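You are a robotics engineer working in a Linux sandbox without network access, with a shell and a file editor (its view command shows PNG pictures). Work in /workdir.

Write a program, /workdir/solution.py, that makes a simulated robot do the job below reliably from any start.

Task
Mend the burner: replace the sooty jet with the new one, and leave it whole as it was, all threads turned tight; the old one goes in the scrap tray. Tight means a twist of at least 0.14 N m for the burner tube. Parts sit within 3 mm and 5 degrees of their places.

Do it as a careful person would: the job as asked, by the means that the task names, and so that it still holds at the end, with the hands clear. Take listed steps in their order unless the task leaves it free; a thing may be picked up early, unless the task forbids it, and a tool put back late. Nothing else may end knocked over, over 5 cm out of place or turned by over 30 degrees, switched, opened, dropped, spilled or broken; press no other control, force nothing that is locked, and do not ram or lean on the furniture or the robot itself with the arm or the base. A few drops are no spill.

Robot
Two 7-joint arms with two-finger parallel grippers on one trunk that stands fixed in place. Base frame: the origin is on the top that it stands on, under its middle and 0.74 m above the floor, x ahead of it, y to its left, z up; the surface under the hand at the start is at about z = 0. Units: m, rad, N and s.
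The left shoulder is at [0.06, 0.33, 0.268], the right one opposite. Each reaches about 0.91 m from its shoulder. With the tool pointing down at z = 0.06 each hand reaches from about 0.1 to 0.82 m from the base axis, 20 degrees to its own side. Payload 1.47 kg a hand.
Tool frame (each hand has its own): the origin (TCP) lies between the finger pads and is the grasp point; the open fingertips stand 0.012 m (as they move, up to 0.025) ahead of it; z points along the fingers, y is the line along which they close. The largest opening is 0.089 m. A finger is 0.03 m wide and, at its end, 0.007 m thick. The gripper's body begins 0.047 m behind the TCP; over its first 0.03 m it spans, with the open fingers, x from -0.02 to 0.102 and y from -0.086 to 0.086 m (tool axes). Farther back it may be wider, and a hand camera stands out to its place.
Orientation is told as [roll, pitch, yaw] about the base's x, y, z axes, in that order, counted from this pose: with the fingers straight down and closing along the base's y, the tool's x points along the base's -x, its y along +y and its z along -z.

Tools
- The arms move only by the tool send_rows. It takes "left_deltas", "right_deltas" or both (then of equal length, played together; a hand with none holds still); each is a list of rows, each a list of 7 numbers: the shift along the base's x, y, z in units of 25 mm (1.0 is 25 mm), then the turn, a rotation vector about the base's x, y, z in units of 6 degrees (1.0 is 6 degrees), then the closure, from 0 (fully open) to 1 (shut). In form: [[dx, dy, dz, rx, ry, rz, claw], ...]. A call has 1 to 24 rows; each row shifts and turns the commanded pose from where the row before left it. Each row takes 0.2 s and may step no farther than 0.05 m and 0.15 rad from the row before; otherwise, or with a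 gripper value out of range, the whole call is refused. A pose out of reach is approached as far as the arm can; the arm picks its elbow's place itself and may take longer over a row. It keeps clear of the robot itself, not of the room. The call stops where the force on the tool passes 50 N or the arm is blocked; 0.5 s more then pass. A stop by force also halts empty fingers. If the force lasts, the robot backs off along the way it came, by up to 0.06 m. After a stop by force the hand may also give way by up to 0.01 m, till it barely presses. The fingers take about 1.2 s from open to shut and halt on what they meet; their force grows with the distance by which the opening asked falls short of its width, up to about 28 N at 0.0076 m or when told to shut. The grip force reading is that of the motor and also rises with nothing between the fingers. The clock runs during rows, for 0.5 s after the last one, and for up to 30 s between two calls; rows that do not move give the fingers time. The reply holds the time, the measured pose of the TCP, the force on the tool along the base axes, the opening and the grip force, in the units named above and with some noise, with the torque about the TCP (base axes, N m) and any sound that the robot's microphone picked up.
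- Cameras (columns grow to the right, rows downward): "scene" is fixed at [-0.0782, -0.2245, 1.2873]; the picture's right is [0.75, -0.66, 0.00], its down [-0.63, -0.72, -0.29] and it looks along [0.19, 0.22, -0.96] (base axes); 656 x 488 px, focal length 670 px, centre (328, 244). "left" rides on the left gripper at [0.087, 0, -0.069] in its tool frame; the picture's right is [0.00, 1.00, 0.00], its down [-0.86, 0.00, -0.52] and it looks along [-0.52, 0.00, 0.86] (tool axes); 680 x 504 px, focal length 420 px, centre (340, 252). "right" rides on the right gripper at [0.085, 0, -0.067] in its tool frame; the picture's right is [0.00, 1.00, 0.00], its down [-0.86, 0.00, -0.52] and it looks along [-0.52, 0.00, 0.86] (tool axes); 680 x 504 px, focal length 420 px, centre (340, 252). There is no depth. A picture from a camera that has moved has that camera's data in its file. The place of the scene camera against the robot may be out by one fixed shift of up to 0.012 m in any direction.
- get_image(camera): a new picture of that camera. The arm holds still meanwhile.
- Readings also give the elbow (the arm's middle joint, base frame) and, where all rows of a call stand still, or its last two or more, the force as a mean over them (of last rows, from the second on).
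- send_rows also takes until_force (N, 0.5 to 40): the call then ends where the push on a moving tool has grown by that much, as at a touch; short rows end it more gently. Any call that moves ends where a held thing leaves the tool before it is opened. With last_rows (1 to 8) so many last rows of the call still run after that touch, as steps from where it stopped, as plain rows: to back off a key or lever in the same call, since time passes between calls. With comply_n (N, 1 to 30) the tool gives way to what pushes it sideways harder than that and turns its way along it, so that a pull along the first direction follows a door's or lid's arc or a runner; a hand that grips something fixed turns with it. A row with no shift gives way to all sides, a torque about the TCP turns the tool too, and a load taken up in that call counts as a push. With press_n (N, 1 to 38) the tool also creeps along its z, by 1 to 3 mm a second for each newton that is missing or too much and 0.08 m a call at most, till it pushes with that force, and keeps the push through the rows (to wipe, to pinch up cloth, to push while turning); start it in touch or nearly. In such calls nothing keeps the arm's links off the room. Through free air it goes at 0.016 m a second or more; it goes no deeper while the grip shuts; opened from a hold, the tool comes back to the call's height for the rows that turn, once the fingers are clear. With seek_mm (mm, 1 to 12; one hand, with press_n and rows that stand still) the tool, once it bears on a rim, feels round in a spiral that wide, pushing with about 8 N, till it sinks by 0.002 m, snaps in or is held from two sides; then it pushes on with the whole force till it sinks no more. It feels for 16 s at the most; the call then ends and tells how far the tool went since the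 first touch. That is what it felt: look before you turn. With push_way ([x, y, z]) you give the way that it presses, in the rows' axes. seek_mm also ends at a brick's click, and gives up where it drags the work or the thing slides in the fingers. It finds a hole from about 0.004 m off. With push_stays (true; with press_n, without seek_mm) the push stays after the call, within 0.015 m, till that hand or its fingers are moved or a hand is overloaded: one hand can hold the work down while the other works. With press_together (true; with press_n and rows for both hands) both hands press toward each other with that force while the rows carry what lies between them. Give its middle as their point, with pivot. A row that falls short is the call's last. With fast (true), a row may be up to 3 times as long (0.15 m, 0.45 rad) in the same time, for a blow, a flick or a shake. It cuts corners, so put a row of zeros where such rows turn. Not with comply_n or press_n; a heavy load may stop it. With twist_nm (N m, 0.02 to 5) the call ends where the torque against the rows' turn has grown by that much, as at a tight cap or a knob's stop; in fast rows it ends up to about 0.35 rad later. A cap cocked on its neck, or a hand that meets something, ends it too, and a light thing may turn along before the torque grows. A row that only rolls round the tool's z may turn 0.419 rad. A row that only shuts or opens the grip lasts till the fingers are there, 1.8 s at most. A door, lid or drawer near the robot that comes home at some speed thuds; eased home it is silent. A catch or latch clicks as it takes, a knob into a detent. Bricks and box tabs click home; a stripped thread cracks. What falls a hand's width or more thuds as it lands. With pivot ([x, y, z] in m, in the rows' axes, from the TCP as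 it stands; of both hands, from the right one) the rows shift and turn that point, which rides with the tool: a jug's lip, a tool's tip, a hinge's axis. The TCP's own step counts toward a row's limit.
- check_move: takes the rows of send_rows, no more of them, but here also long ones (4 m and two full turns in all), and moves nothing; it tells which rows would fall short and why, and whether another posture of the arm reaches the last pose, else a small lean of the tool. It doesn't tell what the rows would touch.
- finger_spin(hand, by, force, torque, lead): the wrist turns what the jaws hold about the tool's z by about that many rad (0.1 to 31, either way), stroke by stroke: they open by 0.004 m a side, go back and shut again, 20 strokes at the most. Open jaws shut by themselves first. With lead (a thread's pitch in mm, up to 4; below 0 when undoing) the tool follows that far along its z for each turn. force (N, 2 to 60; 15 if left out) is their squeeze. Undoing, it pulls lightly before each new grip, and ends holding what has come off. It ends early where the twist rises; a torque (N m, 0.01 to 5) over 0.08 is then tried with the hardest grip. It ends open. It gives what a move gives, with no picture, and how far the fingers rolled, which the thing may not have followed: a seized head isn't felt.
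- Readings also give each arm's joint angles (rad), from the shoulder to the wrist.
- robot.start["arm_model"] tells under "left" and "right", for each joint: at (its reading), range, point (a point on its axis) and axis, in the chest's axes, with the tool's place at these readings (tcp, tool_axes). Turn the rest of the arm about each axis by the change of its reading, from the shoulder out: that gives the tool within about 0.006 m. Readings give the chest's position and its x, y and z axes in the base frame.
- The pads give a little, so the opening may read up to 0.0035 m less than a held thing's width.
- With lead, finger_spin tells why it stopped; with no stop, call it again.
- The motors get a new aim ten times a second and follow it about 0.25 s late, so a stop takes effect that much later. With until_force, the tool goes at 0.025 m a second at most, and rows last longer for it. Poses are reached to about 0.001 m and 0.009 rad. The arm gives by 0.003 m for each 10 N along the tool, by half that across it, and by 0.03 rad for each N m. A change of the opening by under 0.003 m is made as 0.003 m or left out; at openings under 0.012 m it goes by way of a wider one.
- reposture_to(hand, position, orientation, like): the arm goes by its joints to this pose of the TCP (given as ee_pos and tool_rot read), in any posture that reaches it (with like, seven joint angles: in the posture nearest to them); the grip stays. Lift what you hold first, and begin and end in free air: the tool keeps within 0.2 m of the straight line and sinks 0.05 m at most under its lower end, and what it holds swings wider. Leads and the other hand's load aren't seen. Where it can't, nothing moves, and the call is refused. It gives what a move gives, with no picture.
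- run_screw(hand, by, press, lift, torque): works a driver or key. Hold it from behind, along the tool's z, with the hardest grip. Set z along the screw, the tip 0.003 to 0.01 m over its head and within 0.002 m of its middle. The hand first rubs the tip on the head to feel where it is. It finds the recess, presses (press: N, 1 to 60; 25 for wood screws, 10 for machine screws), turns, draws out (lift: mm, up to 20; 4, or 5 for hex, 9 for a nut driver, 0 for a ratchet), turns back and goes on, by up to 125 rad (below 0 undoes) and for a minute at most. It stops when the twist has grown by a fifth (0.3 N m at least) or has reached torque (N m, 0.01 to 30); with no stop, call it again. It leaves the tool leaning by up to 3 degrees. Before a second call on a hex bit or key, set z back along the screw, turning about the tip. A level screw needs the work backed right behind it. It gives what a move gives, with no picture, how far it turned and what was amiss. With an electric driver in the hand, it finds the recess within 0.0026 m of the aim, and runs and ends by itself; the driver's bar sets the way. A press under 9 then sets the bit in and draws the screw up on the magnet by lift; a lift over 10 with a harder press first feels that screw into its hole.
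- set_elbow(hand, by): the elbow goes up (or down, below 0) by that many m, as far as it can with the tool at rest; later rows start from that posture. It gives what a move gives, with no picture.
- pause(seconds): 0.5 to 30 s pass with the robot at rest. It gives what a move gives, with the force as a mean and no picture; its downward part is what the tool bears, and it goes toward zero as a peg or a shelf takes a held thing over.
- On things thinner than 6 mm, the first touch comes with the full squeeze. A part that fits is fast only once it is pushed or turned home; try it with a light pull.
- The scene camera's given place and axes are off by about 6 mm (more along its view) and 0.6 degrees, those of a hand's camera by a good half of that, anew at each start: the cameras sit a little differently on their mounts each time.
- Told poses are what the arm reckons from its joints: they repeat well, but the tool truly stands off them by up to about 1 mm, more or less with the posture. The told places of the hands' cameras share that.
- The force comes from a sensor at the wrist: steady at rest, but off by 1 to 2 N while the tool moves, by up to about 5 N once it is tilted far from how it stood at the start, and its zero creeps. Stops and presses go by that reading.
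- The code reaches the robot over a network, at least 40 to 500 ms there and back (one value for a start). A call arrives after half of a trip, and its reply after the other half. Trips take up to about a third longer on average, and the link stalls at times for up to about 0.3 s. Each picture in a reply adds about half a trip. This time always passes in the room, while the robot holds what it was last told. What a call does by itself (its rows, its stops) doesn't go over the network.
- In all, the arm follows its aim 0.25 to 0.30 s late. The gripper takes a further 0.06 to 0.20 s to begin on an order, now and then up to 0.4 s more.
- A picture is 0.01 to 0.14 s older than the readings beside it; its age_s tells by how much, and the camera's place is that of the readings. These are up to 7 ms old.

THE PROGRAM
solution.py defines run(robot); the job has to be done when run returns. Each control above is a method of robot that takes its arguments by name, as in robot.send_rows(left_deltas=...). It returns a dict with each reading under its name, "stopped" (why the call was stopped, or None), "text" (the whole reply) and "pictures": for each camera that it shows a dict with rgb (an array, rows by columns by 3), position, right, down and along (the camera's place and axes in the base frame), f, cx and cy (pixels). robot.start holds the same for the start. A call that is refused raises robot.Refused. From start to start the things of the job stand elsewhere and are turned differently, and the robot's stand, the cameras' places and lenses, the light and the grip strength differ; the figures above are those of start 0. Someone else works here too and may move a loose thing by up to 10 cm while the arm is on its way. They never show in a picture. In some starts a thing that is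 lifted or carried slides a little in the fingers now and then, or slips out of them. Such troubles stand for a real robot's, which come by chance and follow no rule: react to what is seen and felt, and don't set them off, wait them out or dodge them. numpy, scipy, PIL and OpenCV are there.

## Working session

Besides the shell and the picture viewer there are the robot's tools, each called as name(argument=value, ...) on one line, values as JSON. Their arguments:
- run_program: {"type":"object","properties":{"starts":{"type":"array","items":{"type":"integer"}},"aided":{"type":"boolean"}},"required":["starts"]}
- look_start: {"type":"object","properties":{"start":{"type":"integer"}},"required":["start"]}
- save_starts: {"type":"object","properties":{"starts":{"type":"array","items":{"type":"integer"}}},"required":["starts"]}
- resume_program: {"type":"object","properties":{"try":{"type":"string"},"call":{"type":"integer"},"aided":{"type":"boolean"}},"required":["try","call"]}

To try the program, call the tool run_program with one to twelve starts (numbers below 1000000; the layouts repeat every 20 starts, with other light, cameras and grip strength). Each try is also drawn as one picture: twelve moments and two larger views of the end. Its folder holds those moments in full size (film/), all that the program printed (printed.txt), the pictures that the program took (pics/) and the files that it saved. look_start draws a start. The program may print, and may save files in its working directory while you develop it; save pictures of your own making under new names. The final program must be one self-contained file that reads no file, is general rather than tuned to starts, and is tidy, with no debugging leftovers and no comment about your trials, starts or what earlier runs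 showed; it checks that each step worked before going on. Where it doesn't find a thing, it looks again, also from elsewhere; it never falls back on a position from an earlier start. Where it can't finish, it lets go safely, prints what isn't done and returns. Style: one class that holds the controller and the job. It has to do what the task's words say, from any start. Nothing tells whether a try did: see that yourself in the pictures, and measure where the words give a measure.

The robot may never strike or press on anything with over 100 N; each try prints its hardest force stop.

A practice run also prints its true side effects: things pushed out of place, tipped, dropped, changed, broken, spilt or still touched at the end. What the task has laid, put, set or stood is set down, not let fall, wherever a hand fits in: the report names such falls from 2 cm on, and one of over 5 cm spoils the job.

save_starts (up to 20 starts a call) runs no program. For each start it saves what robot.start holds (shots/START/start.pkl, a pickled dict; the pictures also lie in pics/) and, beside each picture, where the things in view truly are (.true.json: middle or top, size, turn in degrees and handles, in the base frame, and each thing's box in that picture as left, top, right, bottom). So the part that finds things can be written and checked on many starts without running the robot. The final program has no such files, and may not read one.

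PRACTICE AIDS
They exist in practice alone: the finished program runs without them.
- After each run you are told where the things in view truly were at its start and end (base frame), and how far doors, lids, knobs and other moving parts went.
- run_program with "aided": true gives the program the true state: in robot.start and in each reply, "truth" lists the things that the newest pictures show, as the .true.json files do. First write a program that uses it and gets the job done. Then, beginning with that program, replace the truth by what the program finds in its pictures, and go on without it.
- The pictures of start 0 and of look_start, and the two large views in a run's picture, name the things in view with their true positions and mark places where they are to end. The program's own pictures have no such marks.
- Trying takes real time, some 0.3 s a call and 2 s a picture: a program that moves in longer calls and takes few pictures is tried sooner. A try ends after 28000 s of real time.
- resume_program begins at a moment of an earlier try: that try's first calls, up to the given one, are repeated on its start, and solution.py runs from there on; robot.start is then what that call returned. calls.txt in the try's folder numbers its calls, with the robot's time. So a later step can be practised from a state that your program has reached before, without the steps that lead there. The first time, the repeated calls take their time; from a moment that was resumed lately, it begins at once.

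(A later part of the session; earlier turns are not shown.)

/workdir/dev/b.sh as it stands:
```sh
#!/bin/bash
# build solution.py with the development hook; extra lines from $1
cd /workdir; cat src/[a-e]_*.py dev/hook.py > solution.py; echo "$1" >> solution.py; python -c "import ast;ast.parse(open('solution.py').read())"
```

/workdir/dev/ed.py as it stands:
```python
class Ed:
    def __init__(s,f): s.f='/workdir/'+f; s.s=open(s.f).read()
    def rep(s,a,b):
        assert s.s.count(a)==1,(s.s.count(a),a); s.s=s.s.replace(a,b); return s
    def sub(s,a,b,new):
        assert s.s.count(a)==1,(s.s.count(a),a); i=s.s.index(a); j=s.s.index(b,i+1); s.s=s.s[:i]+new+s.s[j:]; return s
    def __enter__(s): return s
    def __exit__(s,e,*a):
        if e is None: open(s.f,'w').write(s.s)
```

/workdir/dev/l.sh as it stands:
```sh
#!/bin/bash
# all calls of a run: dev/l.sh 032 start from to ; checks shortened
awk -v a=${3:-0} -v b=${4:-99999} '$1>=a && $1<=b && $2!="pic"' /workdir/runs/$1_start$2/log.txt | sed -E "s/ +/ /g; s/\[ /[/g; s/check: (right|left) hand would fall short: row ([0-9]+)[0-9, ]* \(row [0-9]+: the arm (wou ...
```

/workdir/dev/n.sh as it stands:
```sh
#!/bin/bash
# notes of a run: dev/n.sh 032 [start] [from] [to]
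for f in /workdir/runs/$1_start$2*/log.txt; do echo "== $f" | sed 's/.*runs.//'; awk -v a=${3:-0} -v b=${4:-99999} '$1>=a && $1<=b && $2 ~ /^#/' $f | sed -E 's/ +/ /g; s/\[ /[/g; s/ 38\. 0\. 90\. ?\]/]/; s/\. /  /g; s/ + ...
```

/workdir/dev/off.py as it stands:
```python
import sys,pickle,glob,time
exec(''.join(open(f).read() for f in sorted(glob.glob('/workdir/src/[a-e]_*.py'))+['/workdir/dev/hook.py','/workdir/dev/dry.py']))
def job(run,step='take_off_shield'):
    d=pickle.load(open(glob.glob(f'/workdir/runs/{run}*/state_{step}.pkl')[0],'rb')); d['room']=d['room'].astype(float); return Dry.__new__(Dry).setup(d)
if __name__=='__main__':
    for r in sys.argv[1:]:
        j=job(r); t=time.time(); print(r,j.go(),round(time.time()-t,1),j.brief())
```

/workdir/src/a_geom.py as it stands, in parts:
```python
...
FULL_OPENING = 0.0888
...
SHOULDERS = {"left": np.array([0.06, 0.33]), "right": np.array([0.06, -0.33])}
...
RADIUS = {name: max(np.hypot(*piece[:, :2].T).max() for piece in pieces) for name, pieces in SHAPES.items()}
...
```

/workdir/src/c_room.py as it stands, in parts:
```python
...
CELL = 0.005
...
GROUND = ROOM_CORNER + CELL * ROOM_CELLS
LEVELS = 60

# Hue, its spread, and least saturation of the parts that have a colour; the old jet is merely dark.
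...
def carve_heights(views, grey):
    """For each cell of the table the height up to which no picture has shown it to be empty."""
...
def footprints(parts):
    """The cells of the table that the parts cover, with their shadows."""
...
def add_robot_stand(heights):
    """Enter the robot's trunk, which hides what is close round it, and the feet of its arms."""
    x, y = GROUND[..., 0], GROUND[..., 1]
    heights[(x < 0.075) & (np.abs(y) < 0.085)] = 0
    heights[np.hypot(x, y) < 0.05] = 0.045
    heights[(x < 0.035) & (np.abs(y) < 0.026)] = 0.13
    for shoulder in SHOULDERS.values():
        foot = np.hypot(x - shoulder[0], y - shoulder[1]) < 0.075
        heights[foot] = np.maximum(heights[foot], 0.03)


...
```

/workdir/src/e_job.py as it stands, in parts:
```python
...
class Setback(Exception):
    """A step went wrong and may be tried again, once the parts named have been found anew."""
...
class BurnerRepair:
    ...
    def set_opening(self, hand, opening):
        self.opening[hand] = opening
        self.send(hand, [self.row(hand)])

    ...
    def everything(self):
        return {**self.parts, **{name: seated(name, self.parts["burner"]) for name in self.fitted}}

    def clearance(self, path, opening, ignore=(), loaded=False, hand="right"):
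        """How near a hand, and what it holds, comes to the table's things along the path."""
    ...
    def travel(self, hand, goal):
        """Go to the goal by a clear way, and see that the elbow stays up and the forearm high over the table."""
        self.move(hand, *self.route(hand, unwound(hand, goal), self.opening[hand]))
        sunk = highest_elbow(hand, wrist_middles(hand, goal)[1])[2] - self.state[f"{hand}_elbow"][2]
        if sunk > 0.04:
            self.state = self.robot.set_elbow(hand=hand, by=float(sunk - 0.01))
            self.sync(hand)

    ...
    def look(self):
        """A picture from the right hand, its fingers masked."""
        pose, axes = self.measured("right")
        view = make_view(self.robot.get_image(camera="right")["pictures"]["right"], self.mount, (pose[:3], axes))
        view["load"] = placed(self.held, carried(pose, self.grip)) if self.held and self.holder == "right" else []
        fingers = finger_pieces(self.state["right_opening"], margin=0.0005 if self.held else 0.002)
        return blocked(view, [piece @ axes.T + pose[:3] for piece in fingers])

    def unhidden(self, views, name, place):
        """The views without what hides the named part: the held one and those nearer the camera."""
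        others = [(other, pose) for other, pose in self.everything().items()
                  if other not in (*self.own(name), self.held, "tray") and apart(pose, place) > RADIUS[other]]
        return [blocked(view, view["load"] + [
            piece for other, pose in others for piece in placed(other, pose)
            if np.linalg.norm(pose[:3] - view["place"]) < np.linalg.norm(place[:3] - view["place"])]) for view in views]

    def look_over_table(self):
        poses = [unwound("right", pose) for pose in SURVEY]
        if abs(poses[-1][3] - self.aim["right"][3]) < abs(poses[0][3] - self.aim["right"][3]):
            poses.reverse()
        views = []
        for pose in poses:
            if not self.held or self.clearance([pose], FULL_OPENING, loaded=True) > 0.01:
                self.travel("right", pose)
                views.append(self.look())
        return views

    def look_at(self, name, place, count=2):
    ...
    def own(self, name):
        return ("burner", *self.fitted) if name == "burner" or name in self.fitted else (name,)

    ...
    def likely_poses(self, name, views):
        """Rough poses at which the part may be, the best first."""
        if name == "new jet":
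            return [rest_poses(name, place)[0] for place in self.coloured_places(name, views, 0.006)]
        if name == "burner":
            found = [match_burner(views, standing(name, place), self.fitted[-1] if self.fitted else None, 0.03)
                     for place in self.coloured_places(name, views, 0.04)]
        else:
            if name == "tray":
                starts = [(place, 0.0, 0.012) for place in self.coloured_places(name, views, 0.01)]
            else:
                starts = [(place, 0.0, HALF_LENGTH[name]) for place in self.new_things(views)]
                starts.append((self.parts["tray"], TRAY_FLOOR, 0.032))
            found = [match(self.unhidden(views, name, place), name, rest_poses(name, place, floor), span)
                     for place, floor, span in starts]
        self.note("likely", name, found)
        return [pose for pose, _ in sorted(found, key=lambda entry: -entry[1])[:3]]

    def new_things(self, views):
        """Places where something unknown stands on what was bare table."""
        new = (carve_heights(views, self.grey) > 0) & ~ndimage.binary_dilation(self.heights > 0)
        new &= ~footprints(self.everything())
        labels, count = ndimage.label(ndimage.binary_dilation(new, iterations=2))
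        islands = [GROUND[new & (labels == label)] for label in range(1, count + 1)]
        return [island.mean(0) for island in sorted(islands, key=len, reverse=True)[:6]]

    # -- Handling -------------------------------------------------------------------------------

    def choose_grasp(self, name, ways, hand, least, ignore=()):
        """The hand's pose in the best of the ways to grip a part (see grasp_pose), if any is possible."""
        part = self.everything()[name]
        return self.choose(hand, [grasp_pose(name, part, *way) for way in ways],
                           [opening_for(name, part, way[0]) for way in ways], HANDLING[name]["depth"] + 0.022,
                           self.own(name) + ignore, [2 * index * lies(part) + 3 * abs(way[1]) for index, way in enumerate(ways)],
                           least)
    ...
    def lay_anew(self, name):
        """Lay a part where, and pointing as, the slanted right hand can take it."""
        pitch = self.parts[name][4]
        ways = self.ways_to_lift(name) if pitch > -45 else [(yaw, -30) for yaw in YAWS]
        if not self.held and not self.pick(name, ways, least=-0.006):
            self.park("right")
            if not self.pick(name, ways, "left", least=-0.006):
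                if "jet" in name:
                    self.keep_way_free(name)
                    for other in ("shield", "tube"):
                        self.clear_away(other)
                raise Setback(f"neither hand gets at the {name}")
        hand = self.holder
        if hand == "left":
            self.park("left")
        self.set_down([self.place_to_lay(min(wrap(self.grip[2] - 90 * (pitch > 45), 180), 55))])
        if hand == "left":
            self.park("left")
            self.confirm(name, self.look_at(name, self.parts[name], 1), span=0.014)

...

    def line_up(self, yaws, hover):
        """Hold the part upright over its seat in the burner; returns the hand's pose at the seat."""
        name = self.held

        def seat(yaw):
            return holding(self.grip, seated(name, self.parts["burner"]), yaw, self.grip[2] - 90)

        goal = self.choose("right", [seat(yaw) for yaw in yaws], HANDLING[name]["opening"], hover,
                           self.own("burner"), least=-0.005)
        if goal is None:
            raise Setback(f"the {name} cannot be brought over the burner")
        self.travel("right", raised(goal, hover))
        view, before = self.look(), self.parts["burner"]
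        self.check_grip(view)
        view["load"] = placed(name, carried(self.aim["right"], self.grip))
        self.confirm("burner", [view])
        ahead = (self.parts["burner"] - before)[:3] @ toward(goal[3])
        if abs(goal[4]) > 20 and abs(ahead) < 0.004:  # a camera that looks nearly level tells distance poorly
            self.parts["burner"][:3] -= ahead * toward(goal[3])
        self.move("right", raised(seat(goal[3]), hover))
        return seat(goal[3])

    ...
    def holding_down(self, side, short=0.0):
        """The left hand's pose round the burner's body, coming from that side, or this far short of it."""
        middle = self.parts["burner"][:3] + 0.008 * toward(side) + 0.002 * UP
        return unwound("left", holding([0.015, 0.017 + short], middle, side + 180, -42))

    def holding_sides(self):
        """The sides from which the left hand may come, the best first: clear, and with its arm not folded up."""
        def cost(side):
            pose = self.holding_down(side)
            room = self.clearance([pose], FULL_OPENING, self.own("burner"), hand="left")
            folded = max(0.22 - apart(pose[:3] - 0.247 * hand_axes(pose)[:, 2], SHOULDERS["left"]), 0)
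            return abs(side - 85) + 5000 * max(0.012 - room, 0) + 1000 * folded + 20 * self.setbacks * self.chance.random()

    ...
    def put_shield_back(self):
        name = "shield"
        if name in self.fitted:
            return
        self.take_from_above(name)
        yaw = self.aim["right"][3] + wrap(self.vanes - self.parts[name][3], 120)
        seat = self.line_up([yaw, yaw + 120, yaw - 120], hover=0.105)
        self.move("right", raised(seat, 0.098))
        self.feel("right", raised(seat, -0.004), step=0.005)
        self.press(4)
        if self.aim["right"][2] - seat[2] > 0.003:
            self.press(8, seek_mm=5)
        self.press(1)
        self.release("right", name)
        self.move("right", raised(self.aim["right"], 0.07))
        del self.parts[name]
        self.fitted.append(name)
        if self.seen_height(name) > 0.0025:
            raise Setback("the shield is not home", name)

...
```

```bash
cd /workdir; python - <<'E'
import sys; sys.path.insert(0,'dev')
from ed import Ed
with Ed('src/e_job.py') as e:
    e.rep('folded = max(0.22 - apart','folded = max(0.21 - apart')
    e.rep('+ 1000 * folded +','+ 5000 * folded +')
    e.rep('''            return abs(side - 85) + 5000 * max(0.012 - room, 0) + 5000 * folded + 20 * self.setbacks * self.chance.random()''',
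          '''            return abs(side - 85) + 5000 * (max(0.012 - room, 0) + folded) + 20 * self.setbacks * self.chance.random()''')
    e.rep('''    def unhidden(self''','''    def look_from(self, pose):
        """A picture from this pose, with the fingers out of the way if they are empty."""
        self.travel("right", pose)
        if not self.held and self.opening["right"] < FULL_OPENING:
            self.set_opening("right", FULL_OPENING)
        return self.look()

    def unhidden(self''')
    e.rep('''        views = []
        for pose in poses:
            if not self.held or self.clearance([pose], FULL_OPENING, loaded=True) > 0.01:
                self.travel("right", pose)
                views.append(self.look())
        return views
''','''        return [self.look_from(pose) for pose in poses
                if not self.held or self.clearance([pose], FULL_OPENING, loaded=True) > 0.01]
''')
    e.rep('''                self.travel("right", pose)
                views.append(self.look())
                yaws.append(pose[3])''','''                views.append(self.look_from(pose))
                yaws.append(pose[3])''')
    e.rep('for place in self.new_things(views)]','for place in self.new_things(views, RADIUS[name])]')
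    e.sub('    def new_things(self, views):','    # -- Handling','''    def new_things(self, views, radius):
        """Places where something unknown, of about this radius or more, stands on what was bare table."""
        new = (carve_heights(views, self.grey) > 0) & ~ndimage.binary_dilation(self.heights > 0)
        new &= ~footprints(self.everything()) & ~BY_THE_TRUNK & ~BY_THE_RIGHT_ARM
        labels, count = ndimage.label(ndimage.binary_dilation(new, iterations=2))
        islands = sorted((GROUND[new & (labels == label)] for label in range(1, count + 1)), key=len, reverse=True)
        return [island.mean(0) for island in islands[:6] if len(island) > (radius / CELL) ** 2]

''')
    e.rep('''raise Setback(f"neither hand gets at the {name}")''','''raise Setback(f"neither hand gets at the {name}", name)''')
    e.rep('seat = self.line_up([yaw, yaw + 120, yaw - 120], hover=0.105)','seat = self.line_up([yaw, yaw + 120, yaw - 120], hover=0.105, costs=[0, 300, 300])')
    e.rep('def line_up(self, yaws, hover):','def line_up(self, yaws, hover, costs=0.0):')
    e.rep('self.own("burner"), least=-0.005)\n        if goal is None:\n            raise Setback(f"the {name} cannot','self.own("burner"), costs, least=-0.005)\n        if goal is None:\n            raise Setback(f"the {name} cannot')
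with Ed('src/c_room.py') as e:
    e.rep('LEVELS = 60\n','''BY_THE_TRUNK = (GROUND[..., 0] < 0.075) & (np.abs(GROUND[..., 1]) < 0.085)
BY_THE_RIGHT_ARM = np.linalg.norm(GROUND[..., :2] - SHOULDERS["right"], axis=2) < 0.13
LEVELS = 60
''')
    e.rep('heights[(x < 0.075) & (np.abs(y) < 0.085)] = 0','heights[BY_THE_TRUNK] = 0')
E
cd dev; cat > q.py <<'E'
from off import *
j=job('065_start173','scrap_old_jet'); print(j.holding_sides(), [round(j.clearance([j.holding_down(s)],FULL_OPENING,j.own('burner'),hand='left'),4) for s in range(55,126,10)])
E
python q.py; cd ..; grep -h "vanes\|confirm shield\|grip shield" runs/065_start164/log.txt | cut -c1-150; W=170 dev/l.sh 065 164 395 431 | head -30
```

```text
[75, 65, 85, 55, 95, 105, 125, 115] [np.float64(-0.0225), np.float64(-0.0175), np.float64(-0.0125), np.float64(-0.0075), np.float64(-0.0275), np.float64(-0.0575), np.float64(-0.0625), np.float64(-0.0164)]
  77.3 # confirm shield [ 391.  -159.5   51.   329.8   90. ] q=0.56 err [-0.   0.5  0. ] y0 t0
 405.9 # confirm shield [ 391.  -159.9   51.     0.    90. ] q=0.57 err [-0.   0.1  0. ] y0 t0
 415.4 # grip shield [281.1  42.  213.9 359.9  89.5] q=0.57 err [ 0.1  0.  -0.1] y30 t0 BEFORE err [ 0.4 -0.  -0.1] y30 t0
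 395.8 r n1 {press_n: 10, comply_n: 2} p=[281.1 42. 142.1] r=[-0.1 0. -103.9] F=[-0.2, -0.9, 10.3] Tz=0.26 op=28.7 q=[-28 32 93 130 -39 58 12] el=517 
 395.8 # torques [0.0, 0.12, 0.13, 0.18, 0.22, 0.23, 0.26]
 397.5 r n5 {press_n: 1, comply_n: 2} p=[281.1 41.4 142.3] r=[0. 0.2 -104.5] F=[1.5, 2.3, 0.2] Tz=0.01 op=28.7 q=[-28 32 93 130 -39 58 13] el=518 
 398.8 r n1 p=[280.3 40.7 142.1] r=[0. 0.2 -104.5] F=[0.1, -0.3, 0.2] Tz=0.0 op=46.4 q=[-29 32 93 131 -39 58 13] el=518 
 400.0 r n2 p=[281. 40. 191.9] r=[0. 0.3 -104.5] F=[0.1, -0.3, -0.1] Tz=0.01 op=46.4 q=[-34 33 103 127 -35 65 11] el=521 
 400.9 r n1 p=[279.7 41.3 191.8] r=[0. 0.2 -104.5] F=[-0.2, -0.5, 0.0] Tz=0.01 op=46.4 q=[-34 32 103 127 -35 66 11] el=521 
 400.9 # confirm burner [281.4 41.7 38. 0. 90. ] q=0.80 err [0.4 -0.3 0. ] y-92 t0
 400.9 # seat tube [281.1 41.7 105.1 0. 90. ] q=0.69 err [0.1 -0.3 1.1] y161 t0
 400.9 ## put_shield_back call 253
 404.2 r n10 p=[391. -159.1 146. ] r=[0.3 0. -29.7] F=[-0.4, -0.2, -0.1] Tz=0.01 op=80.4 q=[-66 65 107 139 -61 81 -76] el=405 
 405.9 r n0 {hand: right, by: 0.15075924278090191} p=[391.1 -158.7 146.1] r=[0. -0.2 -29.8] F=[-0.3, -0.3, 0.2] Tz=0.02 op=80.4 q=[-98 20 126 144 -21 51 -106] el=554 
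 405.9 # confirm shield [391. -159.9 51. 0. 90. ] q=0.57 err [-0. 0.1 0. ] y0 t0
 407.1 r n1 p=[391. -160.2 132.2] r=[0. -0.2 -29.8] F=[-0.1, -0.3, 0.2] Tz=0.02 op=80.4 q=[-96 18 124 145 -21 48 -107] el=555 
 410.0 r n11 {until_force: 3.0} p=[390.9 -160. 78.1] r=[0. -0.2 -29.8] F=[0.1, -0.3, 0.3] Tz=0.01 op=80.4 q=[-89 6 116 148 -10 35 -115] el=562 
 412.1 r n1 p=[390.8 -160. 77.8] r=[0. -0.2 -29.8] F=[-0.4, -0.4, 0.4] Tz=0.0 op=54.7 q=[-89 6 116 148 -10 35 -115] el=562 
 415.4 r n10 p=[281.2 42. 240.7] r=[0.1 -0.4 -0.1] F=[0.0, -0.1, -1.0] Tz=0.02 op=54.7 q=[-78 10 140 123 -8 65 -115] el=564 
 415.4 # grip shield [281.1 42. 213.9 359.9 89.5] q=0.57 err [0.1 0. -0.1] y30 t0 BEFORE err [0.4 -0. -0.1] y30 t0
 415.4 # confirm burner [280.5 42.5 38. 0. 90. ] q=0.75 err [-0.5 0.5 0. ] y-92 t0
 416.6 r n1 p=[280.1 42.1 241.2] r=[0.2 -1. -0.1] F=[-0.2, -0.5, -0.8] Tz=0.01 op=54.7 q=[-78 10 140 123 -8 64 -114] el=563 
 417.5 r n1 p=[280.4 42.6 233.1] r=[0.1 -1. -0.2] F=[-0.2, -0.2, -0.8] Tz=0.02 op=54.7 q=[-78 10 140 124 -8 63 -114] el=564 
 422.6 r n21 {until_force: 3.0} p=[281.1 42.3 135.5] r=[0.1 -1.1 -0.2] F=[0.4, -0.8, 0.2] Tz=0.01 op=54.7 q=[-74 0 134 133 -1 46 -119] el=561 touch r21
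 424.3 r n5 {press_n: 4, comply_n: 2} p=[280.8 42.1 135.6] r=[0.2 -1.1 -0.1] F=[1.3, -0.1, 2.9] Tz=0.01 op=54.7 q=[-74 0 134 134 -1 46 -119] el=561 
 426.0 r n5 {press_n: 1, comply_n: 2} p=[280.8 41.8 135.6] r=[0.2 -1.1 -0.1] F=[0.3, -0.1, -0.3] Tz=0.02 op=54.7 q=[-74 0 133 134 -1 46 -119] el=561 
 427.3 r n1 p=[280.8 41.8 135.6] r=[0.2 -1.1 -0.1] F=[0.0, -0.3, 0.3] Tz=0.01 op=80.1 q=[-74 0 133 134 -1 46 -119] el=561 
 428.4 r n2 p=[280.1 41.6 205.2] r=[0.1 -1.1 -0.1] F=[-0.3, -0.1, 0.0] Tz=0.01 op=80.1 q=[-72 9 133 128 -9 58 -114] el=563 
 428.4 # confirm burner [280.5 42.4 38. 0. 90. ] q=0.77 err [-0.5 0.4 0. ] y-92 t0
 428.4 # seat shield [280.4 42.3 109.4 0. 90. ] q=0.60 err [-0.6 0.3 0.4] y30 t0
 430.2 r n4 {fast: True} p=[280.5 41.6 329.6] r=[0. -1.1 -0.1] F=[-0.1, -0.4, 0.3] Tz=0.02 op=80.1 q=[-74 13 139 111 -10 79 -112] el=562 
```

```bash
cd /workdir; python - <<'E'
import sys; sys.path.insert(0,'dev')
from ed import Ed
with Ed('src/e_job.py') as e:
    e.rep(', hover=0.105, costs=[0, 300, 300])',', hover=0.105)')
    e.rep('def line_up(self, yaws, hover, costs=0.0):','def line_up(self, yaws, hover):')
    e.rep('self.own("burner"), costs, least=-0.005)','self.own("burner"), least=-0.005)')
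E
t=$(grep -m1 "cannot be brought" runs/065_start103/log.txt | awk '{print $1}'); W=200 dev/l.sh 065 103 $(python -c "print($t-12)") $(python -c "print($t+20)") | sed -E 's/; [0-9.]+ m and.*//' | uniq -c | head -50; grep -h "# depth" runs/06[45]*/log.txt | awk '{print $NF}' | tr '\n' ' ' | sed 's/q=//g'
```

```text
      1  299.8 r n11 {until_force: 2.5} p=[330.3 181.2 26.1] r=[0.1 -0.1 -90. ] F=[0.4, -0.1, 0.6] Tz=-0.01 op=30.0 q=[34 41 32 100 -29 47 -9] el=458 touch r11
      1  301.1 r n1 p=[330.1 180.3 26.1] r=[0.1 -0.1 -90. ] F=[0.3, 0.2, 0.2] Tz=-0.01 op=44.8 q=[34 41 32 101 -29 47 -9] el=459 
      1  302.0 r n1 p=[330. 180. 64.4] r=[0.2 -0.1 -90.1] F=[-0.2, 0.3, -0.1] Tz=-0.01 op=44.8 q=[33 37 35 101 -27 50 -11] el=475 
      1  302.0 # confirm new jet [329.6 181.7 6. 180.2 0. ] q=0.69 err [-0.4 -0.3 0. ] y-90 t90
      1  306.2 r n14 p=[321.1 182.6 67.4] r=[-0.1 45.1 -179.8] F=[1.3, 0.2, 0.6] Tz=-0.03 op=28.0 q=[87 31 -13 112 -61 43 124] el=493 
      1  307.1 r n1 p=[320.4 180.7 66.8] r=[0. 45. -179.6] F=[1.1, 0.6, 0.5] Tz=-0.07 op=28.0 q=[87 31 -13 112 -61 43 124] el=494 
      1  307.1 # confirm new jet [329.9 182.8 6. 179.9 0. ] q=0.68 err [-0.1 0.8 0. ] y-90 t90
      1  308.3 r n1 p=[320.5 182.5 53.1] r=[0. 45.1 179.8] F=[1.3, 0.5, 0.7] Tz=-0.05 op=28.0 q=[87 33 -13 111 -61 43 126] el=487 
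      1  310.0 r n5 {until_force: 3.0} p=[320.3 182.6 28.7] r=[0. 45. 179.8] F=[1.3, -0.1, 0.6] Tz=0.0 op=28.0 q=[87 36 -13 111 -63 41 128] el=475 
      1  311.5 r n1 p=[320.2 182.4 28.4] r=[0. 45. 179.9] F=[1.3, 0.1, 0.6] Tz=-0.03 op=13.6 q=[87 36 -13 111 -63 41 128] el=474 
     11  311.5 xright r2 other arm
      1  311.5 #! the new jet cannot be brought over the burner
      1  318.0 r n12 p=[324.6 -90.3 349.1] r=[0.2 44.9 159.4] F=[1.1, 0.0, 0.3] Tz=-0.07 op=12.4 q=[83 -32 -10 135 -50 85 104] el=544 
      1  321.1 r n0 {hand: right, position: (0.33, -0.36, 0.33), like: [-0.1, -0.5, 0.0, 2.25, 0.0, 1.45, 0.0], orientation: [0, 0, -3.141592653589793]} p=[330.3 -360. 330. ] r=[0.1 -0.1 179.9] F=[0.4, 0.2, -
      1  324.2 r n11 p=[254.8 -55. 277.5] r=[0. 0.2 -125.2] F=[0.4, 0.4, -0.1] Tz=0.0 op=12.0 q=[19 -32 29 134 16 75 -15] el=540 
      1  326.8 r n8 p=[284.5 67.8 115.9] r=[0.3 -44.9 -90. ] F=[0.6, -0.2, -0.3] Tz=-0.07 op=12.0 q=[43 46 37 81 -33 107 -4] el=442 
      1  327.7 r n1 p=[285.3 66.9 116.9] r=[-0.5 -44.8 -90. ] F=[1.1, 0.3, -0.3] Tz=-0.12 op=12.0 q=[43 46 37 81 -32 107 -5] el=442 
      1  327.7 # grip new jet [285.2 44.1 108. 269.6 90.3] q=0.59 err [0.2 -0.9 1. ] y61 t4 BEFORE err [0.2 -0.5 0.1] y61 t4
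      1  327.7 # confirm burner [284.8 44.5 38. 0. 90. ] q=0.50 err [-0.2 -0.5 0. ] y-91 t0
      1  329.0 r n1 p=[285.5 66.7 116. ] r=[-0.5 -44.4 -90. ] F=[1.1, -0.2, -0.6] Tz=-0.11 op=12.0 q=[43 45 37 82 -32 107 -5] el=443 
      1  329.9 r n1 p=[283.9 68.2 116.6] r=[0.2 -44.3 -89.9] F=[0.8, -0.5, -0.6] Tz=-0.09 op=12.0 q=[43 45 37 82 -33 107 -4] el=444 
      1  331.2 r n3 p=[291. 67.4 105.1] r=[0.2 -44.3 -90. ] F=[0.7, 0.0, -0.4] Tz=-0.07 op=12.0 q=[43 47 36 82 -33 106 -5] el=439 
11.01 6.93 6.70 10.87 5.68 10.44 4.88 10.69 5.58 10.64 5.72 11.18 7.08 7.02 6.92 11.14 7.39 6.93 11.37 5.99 11.14 6.15 10.82 6.88 6.80 6.53 10.70 5.48 10.68 5.60 11.04 6.04 11.29 6.40 11.57 6.09 10.48 7.35 6.62 6.20 11.33 5.92 11.63 6.49 10.64 5.44 11.01 5.93 10.77 5.44 11.20 6.70 10.78 6.87 7.07 6.99 10.54 6.37 10.75 4.98 
```

```bash
cd /workdir; dev/b.sh ""; cd dev; python off.py 040_start120 041_start133 | cut -c1-200
```

```text
Traceback (most recent call last):
  File "/workdir/dev/off.py", line 7, in <module>
    j=job(r); t=time.time(); print(r,j.go(),round(time.time()-t,1),j.brief())
                                     ~~~~^^
  File "<string>", line 1898, in go
  File "<string>", line 1441, in take_off_shield
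  File "<string>", line 1156, in pick
  File "<string>", line 897, in travel
AttributeError: 'Dry' object has no attribute 'set_elbow'
```

run_program(starts=[180,181,182,183,185,186,187,188,189,190,191,193], aided=true)

```text
start 180: the program ran to its end; ended at 451 s after 280 calls; force stops 0; side effects: none; picture: runs/066_start180/film.png
truly, at the start (base frame, m): wind shield middle [0.285, 0.045, 0.109], turned -90.0 degrees; new jet middle [0.113, -0.131, 0.006], turned -45.0 degrees; burner tube middle [0.285, 0.045, 0.104], turned -90.0 degrees; scrap tray top [0.215, 0.205, 0.004], turned -90.0 degrees; burner leaflet middle [0.538, 0.105, 0.133], turned -84.0 degrees; small gas can middle [0.265, -0.235, 0.07], turned -90.0 degrees; scrap tray middle [0.215, 0.205, 0.009], turned -90.0 degrees; bench burner middle [0.285, 0.045, 0.038], turned -90.0 degrees; thumbtack middle [0.195, -0.315, 0.016], turned -90.0 degrees
truly, at the end (base frame, m): wind shield middle [0.284, 0.039, 0.109], turned -91.0 degrees; burner tube middle [0.284, 0.039, 0.104], turned 63.0 degrees; sooty jet middle [0.197, 0.218, 0.01], turned 76.0 degrees; scrap tray top [0.215, 0.205, 0.004], turned -90.0 degrees; bench burner middle [0.284, 0.039, 0.038], turned -94.0 degrees; burner leaflet middle [0.538, 0.105, 0.133], turned -84.0 degrees; scrap tray middle [0.215, 0.205, 0.009], turned -90.0 degrees; small gas can middle [0.265, -0.235, 0.07], turned -90.0 degrees
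The burner is mended.
t 450.5

start 181: the program ran to its end; ended at 429 s after 275 calls; force stops 0; side effects: none; picture: runs/066_start181/film.png
truly, at the start (base frame, m): wind shield middle [0.335, 0.045, 0.109], turned -90.0 degrees; new jet middle [0.343, -0.051, 0.006], turned -127.0 degrees; burner tube middle [0.335, 0.045, 0.104], turned -90.0 degrees; scrap tray top [0.265, 0.205, 0.004], turned -90.0 degrees; small gas can middle [0.315, -0.235, 0.07], turned -90.0 degrees; burner leaflet middle [0.574, 0.03, 0.133], turned -101.0 degrees; bench burner middle [0.335, 0.045, 0.038], turned -90.0 degrees; scrap tray middle [0.265, 0.205, 0.009], turned -90.0 degrees
truly, at the end (base frame, m): wind shield middle [0.334, 0.044, 0.109], turned -91.0 degrees; burner tube middle [0.334, 0.044, 0.104], turned -167.0 degrees; sooty jet middle [0.25, 0.218, 0.01], turned -154.0 degrees; scrap tray top [0.265, 0.205, 0.004], turned -90.0 degrees; bench burner middle [0.334, 0.044, 0.038], turned -89.0 degrees; burner leaflet middle [0.574, 0.03, 0.133], turned -101.0 degrees; scrap tray middle [0.265, 0.205, 0.009], turned -90.0 degrees; small gas can middle [0.315, -0.235, 0.07], turned -90.0 degrees
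The burner is mended.
t 428.9

start 182: the program ran to its end; ended at 494 s after 310 calls; force stops 0; side effects: none; picture: runs/066_start182/film.png
truly, at the start (base frame, m): wind shield middle [0.235, 0.095, 0.109], turned -90.0 degrees; new jet middle [0.245, 0.173, 0.006], turned 110.0 degrees; burner tube middle [0.235, 0.095, 0.104], turned -90.0 degrees; burner leaflet middle [0.487, 0.201, 0.133], turned -95.0 degrees; bench burner middle [0.235, 0.095, 0.038], turned -90.0 degrees; small gas can middle [0.215, -0.185, 0.07], turned -90.0 degrees
truly, at the end (base frame, m): wind shield middle [0.236, 0.091, 0.109], turned -89.0 degrees; burner tube middle [0.235, 0.091, 0.104], turned 90.0 degrees; sooty jet middle [0.183, 0.243, 0.01], turned 84.0 degrees; scrap tray top [0.165, 0.255, 0.004], turned -90.0 degrees; bench burner middle [0.235, 0.091, 0.038], turned -92.0 degrees; burner leaflet middle [0.487, 0.201, 0.133], turned -95.0 degrees; scrap tray middle [0.165, 0.255, 0.009], turned -90.0 degrees; small gas can middle [0.215, -0.185, 0.07], turned -90.0 degrees
Setback: the new jet is not where it was.
The burner is mended.
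t 493.8

start 183: the program ran to its end; ended at 467 s after 280 calls; force stops 0; side effects: none; picture: runs/066_start183/film.png
truly, at the start (base frame, m): wind shield middle [0.285, 0.045, 0.109], turned -90.0 degrees; new jet middle [0.33, -0.106, 0.006], turned 105.0 degrees; burner tube middle [0.285, 0.045, 0.104], turned -90.0 degrees; scrap tray top [0.215, 0.205, 0.004], turned -90.0 degrees; burner leaflet middle [0.495, 0.092, 0.133], turned -86.0 degrees; bench burner middle [0.285, 0.045, 0.038], turned -90.0 degrees; small gas can middle [0.265, -0.235, 0.07], turned -90.0 degrees; scrap tray middle [0.215, 0.205, 0.009], turned -90.0 degrees; thumbtack middle [0.195, -0.315, 0.016], turned -90.0 degrees
truly, at the end (base frame, m): wind shield middle [0.282, 0.046, 0.109], turned -92.0 degrees; burner tube middle [0.282, 0.045, 0.104], turned 81.0 degrees; sooty jet middle [0.189, 0.211, 0.01], turned 63.0 degrees; scrap tray top [0.215, 0.205, 0.004], turned -90.0 degrees; bench burner middle [0.282, 0.045, 0.038], turned -89.0 degrees; burner leaflet middle [0.495, 0.092, 0.133], turned -86.0 degrees; scrap tray middle [0.215, 0.205, 0.009], turned -90.0 degrees; small gas can middle [0.265, -0.235, 0.07], turned -90.0 degrees
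The burner is mended.
t 467.2

start 185: the program ran to its end; ended at 390 s after 264 calls; force stops 0; side effects: none; picture: runs/066_start185/film.png
truly, at the start (base frame, m): wind shield middle [0.335, 0.045, 0.109], turned -90.0 degrees; new jet middle [0.366, -0.157, 0.006], turned 160.0 degrees; burner tube middle [0.335, 0.045, 0.104], turned -90.0 degrees; scrap tray top [0.21, -0.001, 0.004], turned 19.0 degrees; bench burner middle [0.335, 0.045, 0.038], turned -90.0 degrees; small gas can middle [0.315, -0.235, 0.07], turned -90.0 degrees; burner leaflet middle [0.583, 0.115, 0.133], turned -81.0 degrees; scrap tray middle [0.21, -0.001, 0.009], turned 19.0 degrees
truly, at the end (base frame, m): wind shield middle [0.33, 0.043, 0.109], turned -91.0 degrees; new jet middle [0.331, 0.042, 0.081], turned -63.0 degrees; burner tube middle [0.331, 0.042, 0.104], turned 104.0 degrees; sooty jet middle [0.192, 0.015, 0.01], turned -161.0 degrees; scrap tray top [0.211, 0.0, 0.004], turned 19.0 degrees; bench burner middle [0.331, 0.042, 0.038], turned -87.0 degrees; scrap tray middle [0.211, 0.0, 0.009], turned 19.0 degrees; burner leaflet middle [0.583, 0.115, 0.133], turned -81.0 degrees; small gas can middle [0.315, -0.235, 0.07], turned -90.0 degrees
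The burner is mended.
t 389.5

start 186: the program ran to its end; ended at 530 s after 327 calls; force stops 0; side effects: none; picture: runs/066_start186/film.png
truly, at the start (base frame, m): wind shield middle [0.335, 0.145, 0.109], turned -90.0 degrees; new jet middle [0.066, 0.158, 0.006], turned 38.0 degrees; burner tube middle [0.335, 0.145, 0.104], turned -90.0 degrees; scrap tray top [0.265, 0.305, 0.004], turned -90.0 degrees; burner leaflet middle [0.509, 0.117, 0.133], turned -89.0 degrees; small gas can middle [0.315, -0.135, 0.07], turned -90.0 degrees; bench burner middle [0.335, 0.145, 0.038], turned -90.0 degrees; scrap tray middle [0.265, 0.305, 0.009], turned -90.0 degrees; thumbtack middle [0.245, -0.215, 0.016], turned -90.0 degrees
truly, at the end (base frame, m): wind shield middle [0.332, 0.143, 0.109], turned 29.0 degrees; burner tube middle [0.332, 0.143, 0.104], turned 38.0 degrees; sooty jet middle [0.263, 0.305, 0.019], turned -88.0 degrees; scrap tray top [0.265, 0.306, 0.004], turned -90.0 degrees; burner leaflet middle [0.509, 0.117, 0.133], turned -89.0 degrees; bench burner middle [0.332, 0.143, 0.038], turned -88.0 degrees; scrap tray middle [0.265, 0.306, 0.009], turned -90.0 degrees; small gas can middle [0.315, -0.135, 0.07], turned -90.0 degrees
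Setback: the shield is not where it was.
The burner is mended.
t 529.9

start 187: the program ran to its end; ended at 470 s after 313 calls; force stops 0; side effects: none; picture: runs/066_start187/film.png
truly, at the start (base frame, m): wind shield middle [0.335, 0.145, 0.109], turned -90.0 degrees; new jet middle [0.082, 0.141, 0.006], turned 170.0 degrees; burner tube middle [0.335, 0.145, 0.104], turned -90.0 degrees; scrap tray top [0.265, 0.305, 0.004], turned -90.0 degrees; burner leaflet middle [0.561, 0.114, 0.133], turned -90.0 degrees; bench burner middle [0.335, 0.145, 0.038], turned -90.0 degrees; small gas can middle [0.315, -0.135, 0.07], turned -90.0 degrees; scrap tray middle [0.265, 0.305, 0.009], turned -90.0 degrees
truly, at the end (base frame, m): wind shield middle [0.333, 0.143, 0.109], turned -90.0 degrees; burner tube middle [0.332, 0.142, 0.104], turned 99.0 degrees; sooty jet middle [0.264, 0.305, 0.019], turned -90.0 degrees; scrap tray top [0.265, 0.306, 0.004], turned -90.0 degrees; bench burner middle [0.332, 0.142, 0.038], turned -90.0 degrees; burner leaflet middle [0.561, 0.114, 0.133], turned -90.0 degrees; scrap tray middle [0.265, 0.306, 0.009], turned -90.0 degrees; small gas can middle [0.315, -0.135, 0.07], turned -90.0 degrees
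Setback: the shield is not where it was.
The burner is mended.
t 469.8

start 188: the program ran to its end; ended at 478 s after 256 calls; force stops 0; side effects: none; picture: runs/066_start188/film.png
truly, at the start (base frame, m): wind shield middle [0.285, 0.045, 0.109], turned -90.0 degrees; new jet middle [0.239, -0.144, 0.006], turned -164.0 degrees; burner tube middle [0.285, 0.045, 0.104], turned -90.0 degrees; scrap tray top [0.215, 0.205, 0.004], turned -90.0 degrees; burner leaflet middle [0.567, 0.129, 0.133], turned -86.0 degrees; small gas can middle [0.265, -0.235, 0.07], turned -90.0 degrees; bench burner middle [0.285, 0.045, 0.038], turned -90.0 degrees; scrap tray middle [0.215, 0.205, 0.009], turned -90.0 degrees
truly, at the end (base frame, m): wind shield middle [0.286, 0.043, 0.109], turned -90.0 degrees; burner tube middle [0.285, 0.044, 0.104], turned 134.0 degrees; sooty jet middle [0.216, 0.23, 0.01], turned 14.0 degrees; scrap tray top [0.215, 0.206, 0.004], turned -90.0 degrees; bench burner middle [0.285, 0.044, 0.038], turned -92.0 degrees; scrap tray middle [0.215, 0.206, 0.009], turned -90.0 degrees; burner leaflet middle [0.567, 0.129, 0.133], turned -86.0 degrees; small gas can middle [0.265, -0.235, 0.07], turned -90.0 degrees
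The burner is mended.
t 477.7

start 189: the program ran to its end; ended at 496 s after 307 calls; force stops 0; side effects: none; picture: runs/066_start189/film.png
truly, at the start (base frame, m): wind shield middle [0.235, 0.145, 0.109], turned -90.0 degrees; new jet middle [0.208, 0.053, 0.006], turned -87.0 degrees; burner tube middle [0.235, 0.145, 0.104], turned -90.0 degrees; scrap tray top [0.105, 0.101, 0.004], turned 51.0 degrees; burner leaflet middle [0.477, 0.26, 0.133], turned -84.0 degrees; bench burner middle [0.235, 0.145, 0.038], turned -90.0 degrees; scrap tray middle [0.105, 0.101, 0.009], turned 51.0 degrees
truly, at the end (base frame, m): wind shield middle [0.232, 0.143, 0.109], turned -91.0 degrees; burner tube middle [0.232, 0.143, 0.104], turned 102.0 degrees; sooty jet middle [0.106, 0.099, 0.019], turned -60.0 degrees; scrap tray top [0.105, 0.101, 0.004], turned 51.0 degrees; bench burner middle [0.232, 0.143, 0.038], turned -92.0 degrees; scrap tray middle [0.105, 0.101, 0.009], turned 51.0 degrees; burner leaflet middle [0.477, 0.26, 0.133], turned -84.0 degrees; small gas can middle [0.215, -0.135, 0.07], turned -90.0 degrees
Setback: the shield is not where it was.
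The burner is mended.
t 496.1

start 190: the program ran to its end; ended at 752 s after 488 calls; force stops 0; side effects: none; picture: runs/066_start190/film.png
truly, at the start (base frame, m): wind shield middle [0.335, 0.095, 0.109], turned -90.0 degrees; new jet middle [0.387, -0.097, 0.006], turned -118.0 degrees; burner tube middle [0.335, 0.095, 0.104], turned -90.0 degrees; scrap tray top [0.208, 0.05, 0.004], turned -112.0 degrees; small gas can middle [0.315, -0.185, 0.07], turned -90.0 degrees; bench burner middle [0.335, 0.095, 0.038], turned -90.0 degrees; burner leaflet middle [0.567, 0.07, 0.133], turned -75.0 degrees; thumbtack middle [0.245, -0.265, 0.016], turned -90.0 degrees; thumbtack middle [0.245, -0.305, 0.016], turned -90.0 degrees; scrap tray middle [0.208, 0.05, 0.009], turned -112.0 degrees
truly, at the end (base frame, m): wind shield middle [0.337, 0.09, 0.109], turned -91.0 degrees; burner tube middle [0.337, 0.091, 0.104], turned 148.0 degrees; sooty jet middle [0.204, 0.067, 0.01], turned -127.0 degrees; scrap tray top [0.208, 0.05, 0.004], turned -112.0 degrees; bench burner middle [0.337, 0.091, 0.038], turned -90.0 degrees; burner leaflet middle [0.567, 0.07, 0.133], turned -75.0 degrees; scrap tray middle [0.208, 0.05, 0.009], turned -112.0 degrees; small gas can middle [0.315, -0.185, 0.07], turned -90.0 degrees
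Setback: the new jet did not find its socket.
Setback: the burner is not where it was.
Setback: the new jet did not find its socket.
The burner is mended.
t 751.8

start 191: the program ran to its end; ended at 386 s after 262 calls; force stops 0; side effects: none; picture: runs/066_start191/film.png
truly, at the start (base frame, m): wind shield middle [0.285, 0.045, 0.109], turned -90.0 degrees; new jet middle [0.19, 0.121, 0.006], turned -23.0 degrees; burner tube middle [0.285, 0.045, 0.104], turned -90.0 degrees; scrap tray top [0.215, 0.205, 0.004], turned -90.0 degrees; burner leaflet middle [0.531, 0.094, 0.133], turned -86.0 degrees; bench burner middle [0.285, 0.045, 0.038], turned -90.0 degrees; small gas can middle [0.265, -0.235, 0.07], turned -90.0 degrees
truly, at the end (base frame, m): wind shield middle [0.28, 0.042, 0.109], turned 149.0 degrees; burner tube middle [0.281, 0.042, 0.104], turned 159.0 degrees; sooty jet middle [0.208, 0.229, 0.01], turned 41.0 degrees; scrap tray top [0.215, 0.205, 0.004], turned -90.0 degrees; bench burner middle [0.281, 0.042, 0.038], turned -85.0 degrees; burner leaflet middle [0.531, 0.094, 0.133], turned -86.0 degrees; scrap tray middle [0.215, 0.205, 0.009], turned -90.0 degrees; small gas can middle [0.265, -0.235, 0.07], turned -90.0 degrees
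The burner is mended.
t 385.7

start 193: the program ran to its end; ended at 1255 s after 742 calls; force stops 0; side effects: none; picture: runs/066_start193/film.png
truly, at the start (base frame, m): wind shield middle [0.235, 0.145, 0.109], turned -90.0 degrees; new jet middle [0.274, -0.005, 0.006], turned 81.0 degrees; burner tube middle [0.235, 0.145, 0.104], turned -90.0 degrees; scrap tray top [0.091, 0.091, 0.004], turned 80.0 degrees; burner leaflet middle [0.433, 0.249, 0.133], turned -100.0 degrees; small gas can middle [0.215, -0.135, 0.07], turned -90.0 degrees; bench burner middle [0.235, 0.145, 0.038], turned -90.0 degrees
truly, at the end (base frame, m): wind shield middle [0.23, 0.139, 0.109], turned -90.0 degrees; burner tube middle [0.23, 0.139, 0.104], turned -39.0 degrees; sooty jet middle [0.084, 0.115, 0.01], turned 48.0 degrees; scrap tray top [0.091, 0.092, 0.004], turned 80.0 degrees; bench burner middle [0.23, 0.139, 0.038], turned -85.0 degrees; burner leaflet middle [0.433, 0.249, 0.133], turned -100.0 degrees; scrap tray middle [0.091, 0.092, 0.009], turned 80.0 degrees; small gas can middle [0.215, -0.135, 0.07], turned -90.0 degrees
Setback: the new jet did not find its socket.
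Setback: the new jet did not find its socket.
Setback: the new jet did not find its socket.
The burner is mended.
t 1254.8
```

```bash
cd /workdir; for s in 190 193; do W=150 dev/n.sh 066 $s | awk '/fit_new_jet/{p=1} /screw_on/{p=0} p' | awk '{ if ($3=="depth") {printf "%s ", substr($NF,3)} else if ($3!="peaks") print "\n" $0}' | grep -v "^$"; done; for s in 186 187 189; do W=150 dev/n.sh 066 $s | grep -B1 -A4 "#!" ; done; grep -l leant runs/06[56]*/log.txt
```

```text
 216.0 ## fit_new_jet call 137
 220.3 # confirm new jet [388.5 -98.8 6 136.8 0 ] q=0.71 err [1.5 -1.8 0 ] y-118 t90
 230.0 # grip new jet [339.6 91.7 108.2 120.1 90.6] q=0.74 err [0.6 -0.3 0.2] y-60 t0 BEFORE err [0.4 0.1 -1 ] y-60 t0
 230.0 # confirm burner [339.6 89.4] q=0.43 err [2.6 -4.6 0 ] y-90 t0
10.13 7.40 7.43 7.51 8.25 8.29 8.44 9.54 9.44 8.45 8.25 8.14 8.48 8.25 8.27 9.39 
 365.2 # confirm new jet [440.3 -69.7 6 149.9 0 ] q=0.70 err [2.3 -0.7 0 ] y-104 t90
 365.2 #! the new jet did not find its socket
 380.5 # confirm new jet [439.9 -70.3 6 149.8 0 ] q=0.71 err [1.9 -1.3 0 ] y-104 t90
 390.2 # grip new jet [338.7 91 107 119.7 91 ] q=0.76 err [0.7 -1 -1 ] y-60 t0 BEFORE err [0.6 -0.9 -1 ] y-60 t0
 390.2 # confirm burner [338.8 86.2] q=0.28 err [1.8 -6.8 0 ] y-90 t0
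 390.2 #! the burner is not where it was
 421.2 # likely burner [338 91.] 0.78;
 430.8 # find burner [338.2 93.1] q=0.58 err [1.2 0.1 0 ] y-90 t0
 433.9 # grip new jet [338.5 92.6 109.4 300.3 89.7] q=0.69 err [1.5 -0.4 0.4] y120 t1 BEFORE err [1.4 -0.4 -1.5] y120 t1
 433.9 # confirm burner [337.8 93.3] q=0.44 err [0.8 0.3 0 ] y-90 t0
10.69 7.92 8.10 8.03 9.05 8.45 8.45 10.02 7.96 7.44 7.50 8.27 8.22 8.36 9.35 9.91 
 569.7 # confirm new jet [368.4 -19.5 6 -60.3 0 ] q=0.66 err [0.4 -0.5 0 ] y46 t90
 569.7 #! the new jet did not find its socket
 583.0 # confirm new jet [368.4 -19.6 6 -60.2 0 ] q=0.68 err [0.4 -0.6 0 ] y46 t90
 591.6 # grip new jet [338.1 92.4 106.8 300.1 89.9] q=0.72 err [1.1 -0.6 -0.2] y120 t1 BEFORE err [1 -0.4 0 ] y120 t1
 591.6 # confirm burner [337.7 92.9] q=0.34 err [0.7 -0.1 0 ] y-90 t0
10.36 5.35 
 611.8 # confirm burner [337.9 92.3] q=0.73 err [0.9 -0.7 0 ] y-90 t0
 611.8 # seat new jet [338 92.1 86.6 0 90 ] q=0.63 err [1 -0.9 0.6] y119 t1
 625.4 # confirm burner [337.3 91.] q=0.74 err [1.3 -1 0 ] y-90 t0
 630.6 # felt None None q=0.42 
 355.5 ## fit_new_jet call 212
 365.6 # confirm new jet [274.4 -5 6 335.7 0 ] q=0.72 err [0.4 -0 0 ] y81 t90
 375.8 # grip new jet [235.3 146.3 107.8 359.9 89.4] q=0.55 err [0.3 0.3 0.8] y180 t0 BEFORE err [0.5 0.3 -0.1] y180 t0
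 375.8 # confirm burner [234.9 144.5] q=0.52 err [-0.1 -0.5 0 ] y-89 t0
11.12 7.49 8.03 7.33 9.45 9.04 9.26 9.88 8.94 8.76 8.90 8.80 8.86 9.28 9.48 9.32 9.25 9.66 8.47 8.90 
 566.3 # confirm new jet [266.8 -23.1 6 -30.6 0 ] q=0.74 err [-0.2 -0.1 0 ] y-121 t90
 566.3 #! the new jet did not find its socket
 581.6 # confirm new jet [267 -23.1 6 -30.3 0 ] q=0.75 err [0 -0.1 0 ] y-121 t90
 592.2 # grip new jet [235.4 143.9 107.1 359.9 89.3] q=0.59 err [0.4 -0.1 1.1] y-119 t1 BEFORE err [0.5 -0.1 0.3] y-119 t1
 592.2 # confirm burner [234.3 143.7] q=0.51 err [0.3 -0.3 0 ] y-89 t0
11.26 7.74 7.38 7.42 10.82 8.18 7.67 7.35 10.12 8.68 8.84 8.67 10.07 10.51 
 727.1 # confirm new jet [269 -19.6 6 -29.3 0 ] q=0.74 err [-0 -0.6 0 ] y-119 t90
 727.1 #! the new jet did not find its socket
 736.8 # confirm new jet [269.2 -19.7 6 -29.2 0 ] q=0.73 err [0.2 -0.7 0 ] y-119 t90
 747.1 # grip new jet [235.1 144.1 108.1 360.1 90 ] q=0.54 err [0.1 0.1 1.1] y-120 t0 BEFORE err [0 0.1 0.6] y-120 t0
 747.1 # confirm burner [233.9 143.] q=0.47 err [0.9 -0 0 ] y-88 t0
11.57 8.65 8.58 8.45 10.55 8.60 8.51 8.32 9.15 9.25 9.00 9.03 9.23 8.91 9.33 9.63 9.65 10.10 9.43 9.15 
 933.5 # confirm new jet [267.6 -19.8 6 -29.5 0 ] q=0.72 err [0.6 -0.8 0 ] y-120 t90
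 933.5 #! the new jet did not find its socket
 943.3 # confirm new jet [267.5 -19.8 6 -29.7 0 ] q=0.73 err [0.5 -0.8 0 ] y-120 t90
 954.6 # grip new jet [235.8 143.1 108 360.1 89.8] q=0.59 err [0.8 0.1 1 ] y-121 t0 BEFORE err [0.8 0.1 0.1] y-121 t0
 954.6 # confirm burner [233 142.] q=0.45 err [0 -1 0.] y-88 t0
12.68 11.05 10.87 10.93 10.85 10.77 10.80 7.18 
1026.3 # confirm burner [233 142.3] q=0.75 err [-0 -0.7 0 ] y-88 t0
1026.3 # seat new jet [232.9 141.9 89.7 0 90 ] q=0.54 err [-0.1 -1.1 1.7] y-123 t2
1041.0 # confirm burner [232.5 140.8] q=0.75 err [0.5 -0.2 0 ] y-87 t0
1047.4 # felt None None q=0.22 
 460.1 # confirm shield [214.1 101.8 51 30 90 ] q=0.15 err [57.1 -24.2 0 ] y-90 t0
 460.1 #! the shield is not where it was
 483.4 # likely shield [147 130 51 0 90.] 0.47; [-70 149 27 272 0.] 0.31; [611 358 27 91 0.] 0.30; [273 293 30 182 0.] 0.33;
 497.4 # find shield [147.1 130.4 51 0 90 ] q=0.47 err [0.1 0.4 0 ] y-90 t0
 500.4 # confirm shield [146.5 130 51 0 90 ] q=0.55 err [-0.5 0 0 ] y-90 t0
 512.9 # grip shield [332.3 144 213.4 268.4 89.6] q=0.64 err [-0.7 -1 0.4] y29 t0 BEFORE err [-0.7 -1.5 0.6] y29 t0
 408.7 # confirm shield [230.7 102.1 51 30 90 ] q=0.02 err [31.7 -80.9 0 ] y-90 t0
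 408.7 #! the shield is not where it was
 428.8 # likely shield [199 183 51 0 90.] 0.56; [267 291 30 -2 0.] 0.27;
 442.3 # find shield [199 183.1 51 0 90 ] q=0.54 err [-0 0.1 0 ] y-90 t0
 445.4 # confirm shield [199.1 183.3 51 0 90 ] q=0.52 err [0.1 0.3 0 ] y-90 t0
 455.3 # grip shield [331.9 141.2 213.8 270.1 89.8] q=0.51 err [0.9 -0.8 -0.2] y-90 t0 BEFORE err [0.9 -0.2 0.3] y-90 t0
 427.6 # confirm shield [248.9 -60.2 51 82.5 90 ] q=0.11 err [-37.1 -59.2 0 ] y-39 t0
 427.6 #! the shield is not where it was
 452.7 # likely shield [6 393 27 218 0.] 0.21; [285 -1 51 0 90.] 0.57; [117 112 30 316 0.] 0.25;
 466.5 # find shield [285.1 -1.4 51 0 90 ] q=0.55 err [-0.9 -0.4 0 ] y-39 t0
 468.8 # confirm shield [285.2 -0.8 51 0 90 ] q=0.56 err [-0.8 0.2 0 ] y-39 t0
 479.2 # grip shield [230.7 143.1 214.4 249.1 89.5] q=0.59 err [-0.3 0.1 0.4] y-90 t0 BEFORE err [-0.2 0.4 -0.2] y-90 t0
```

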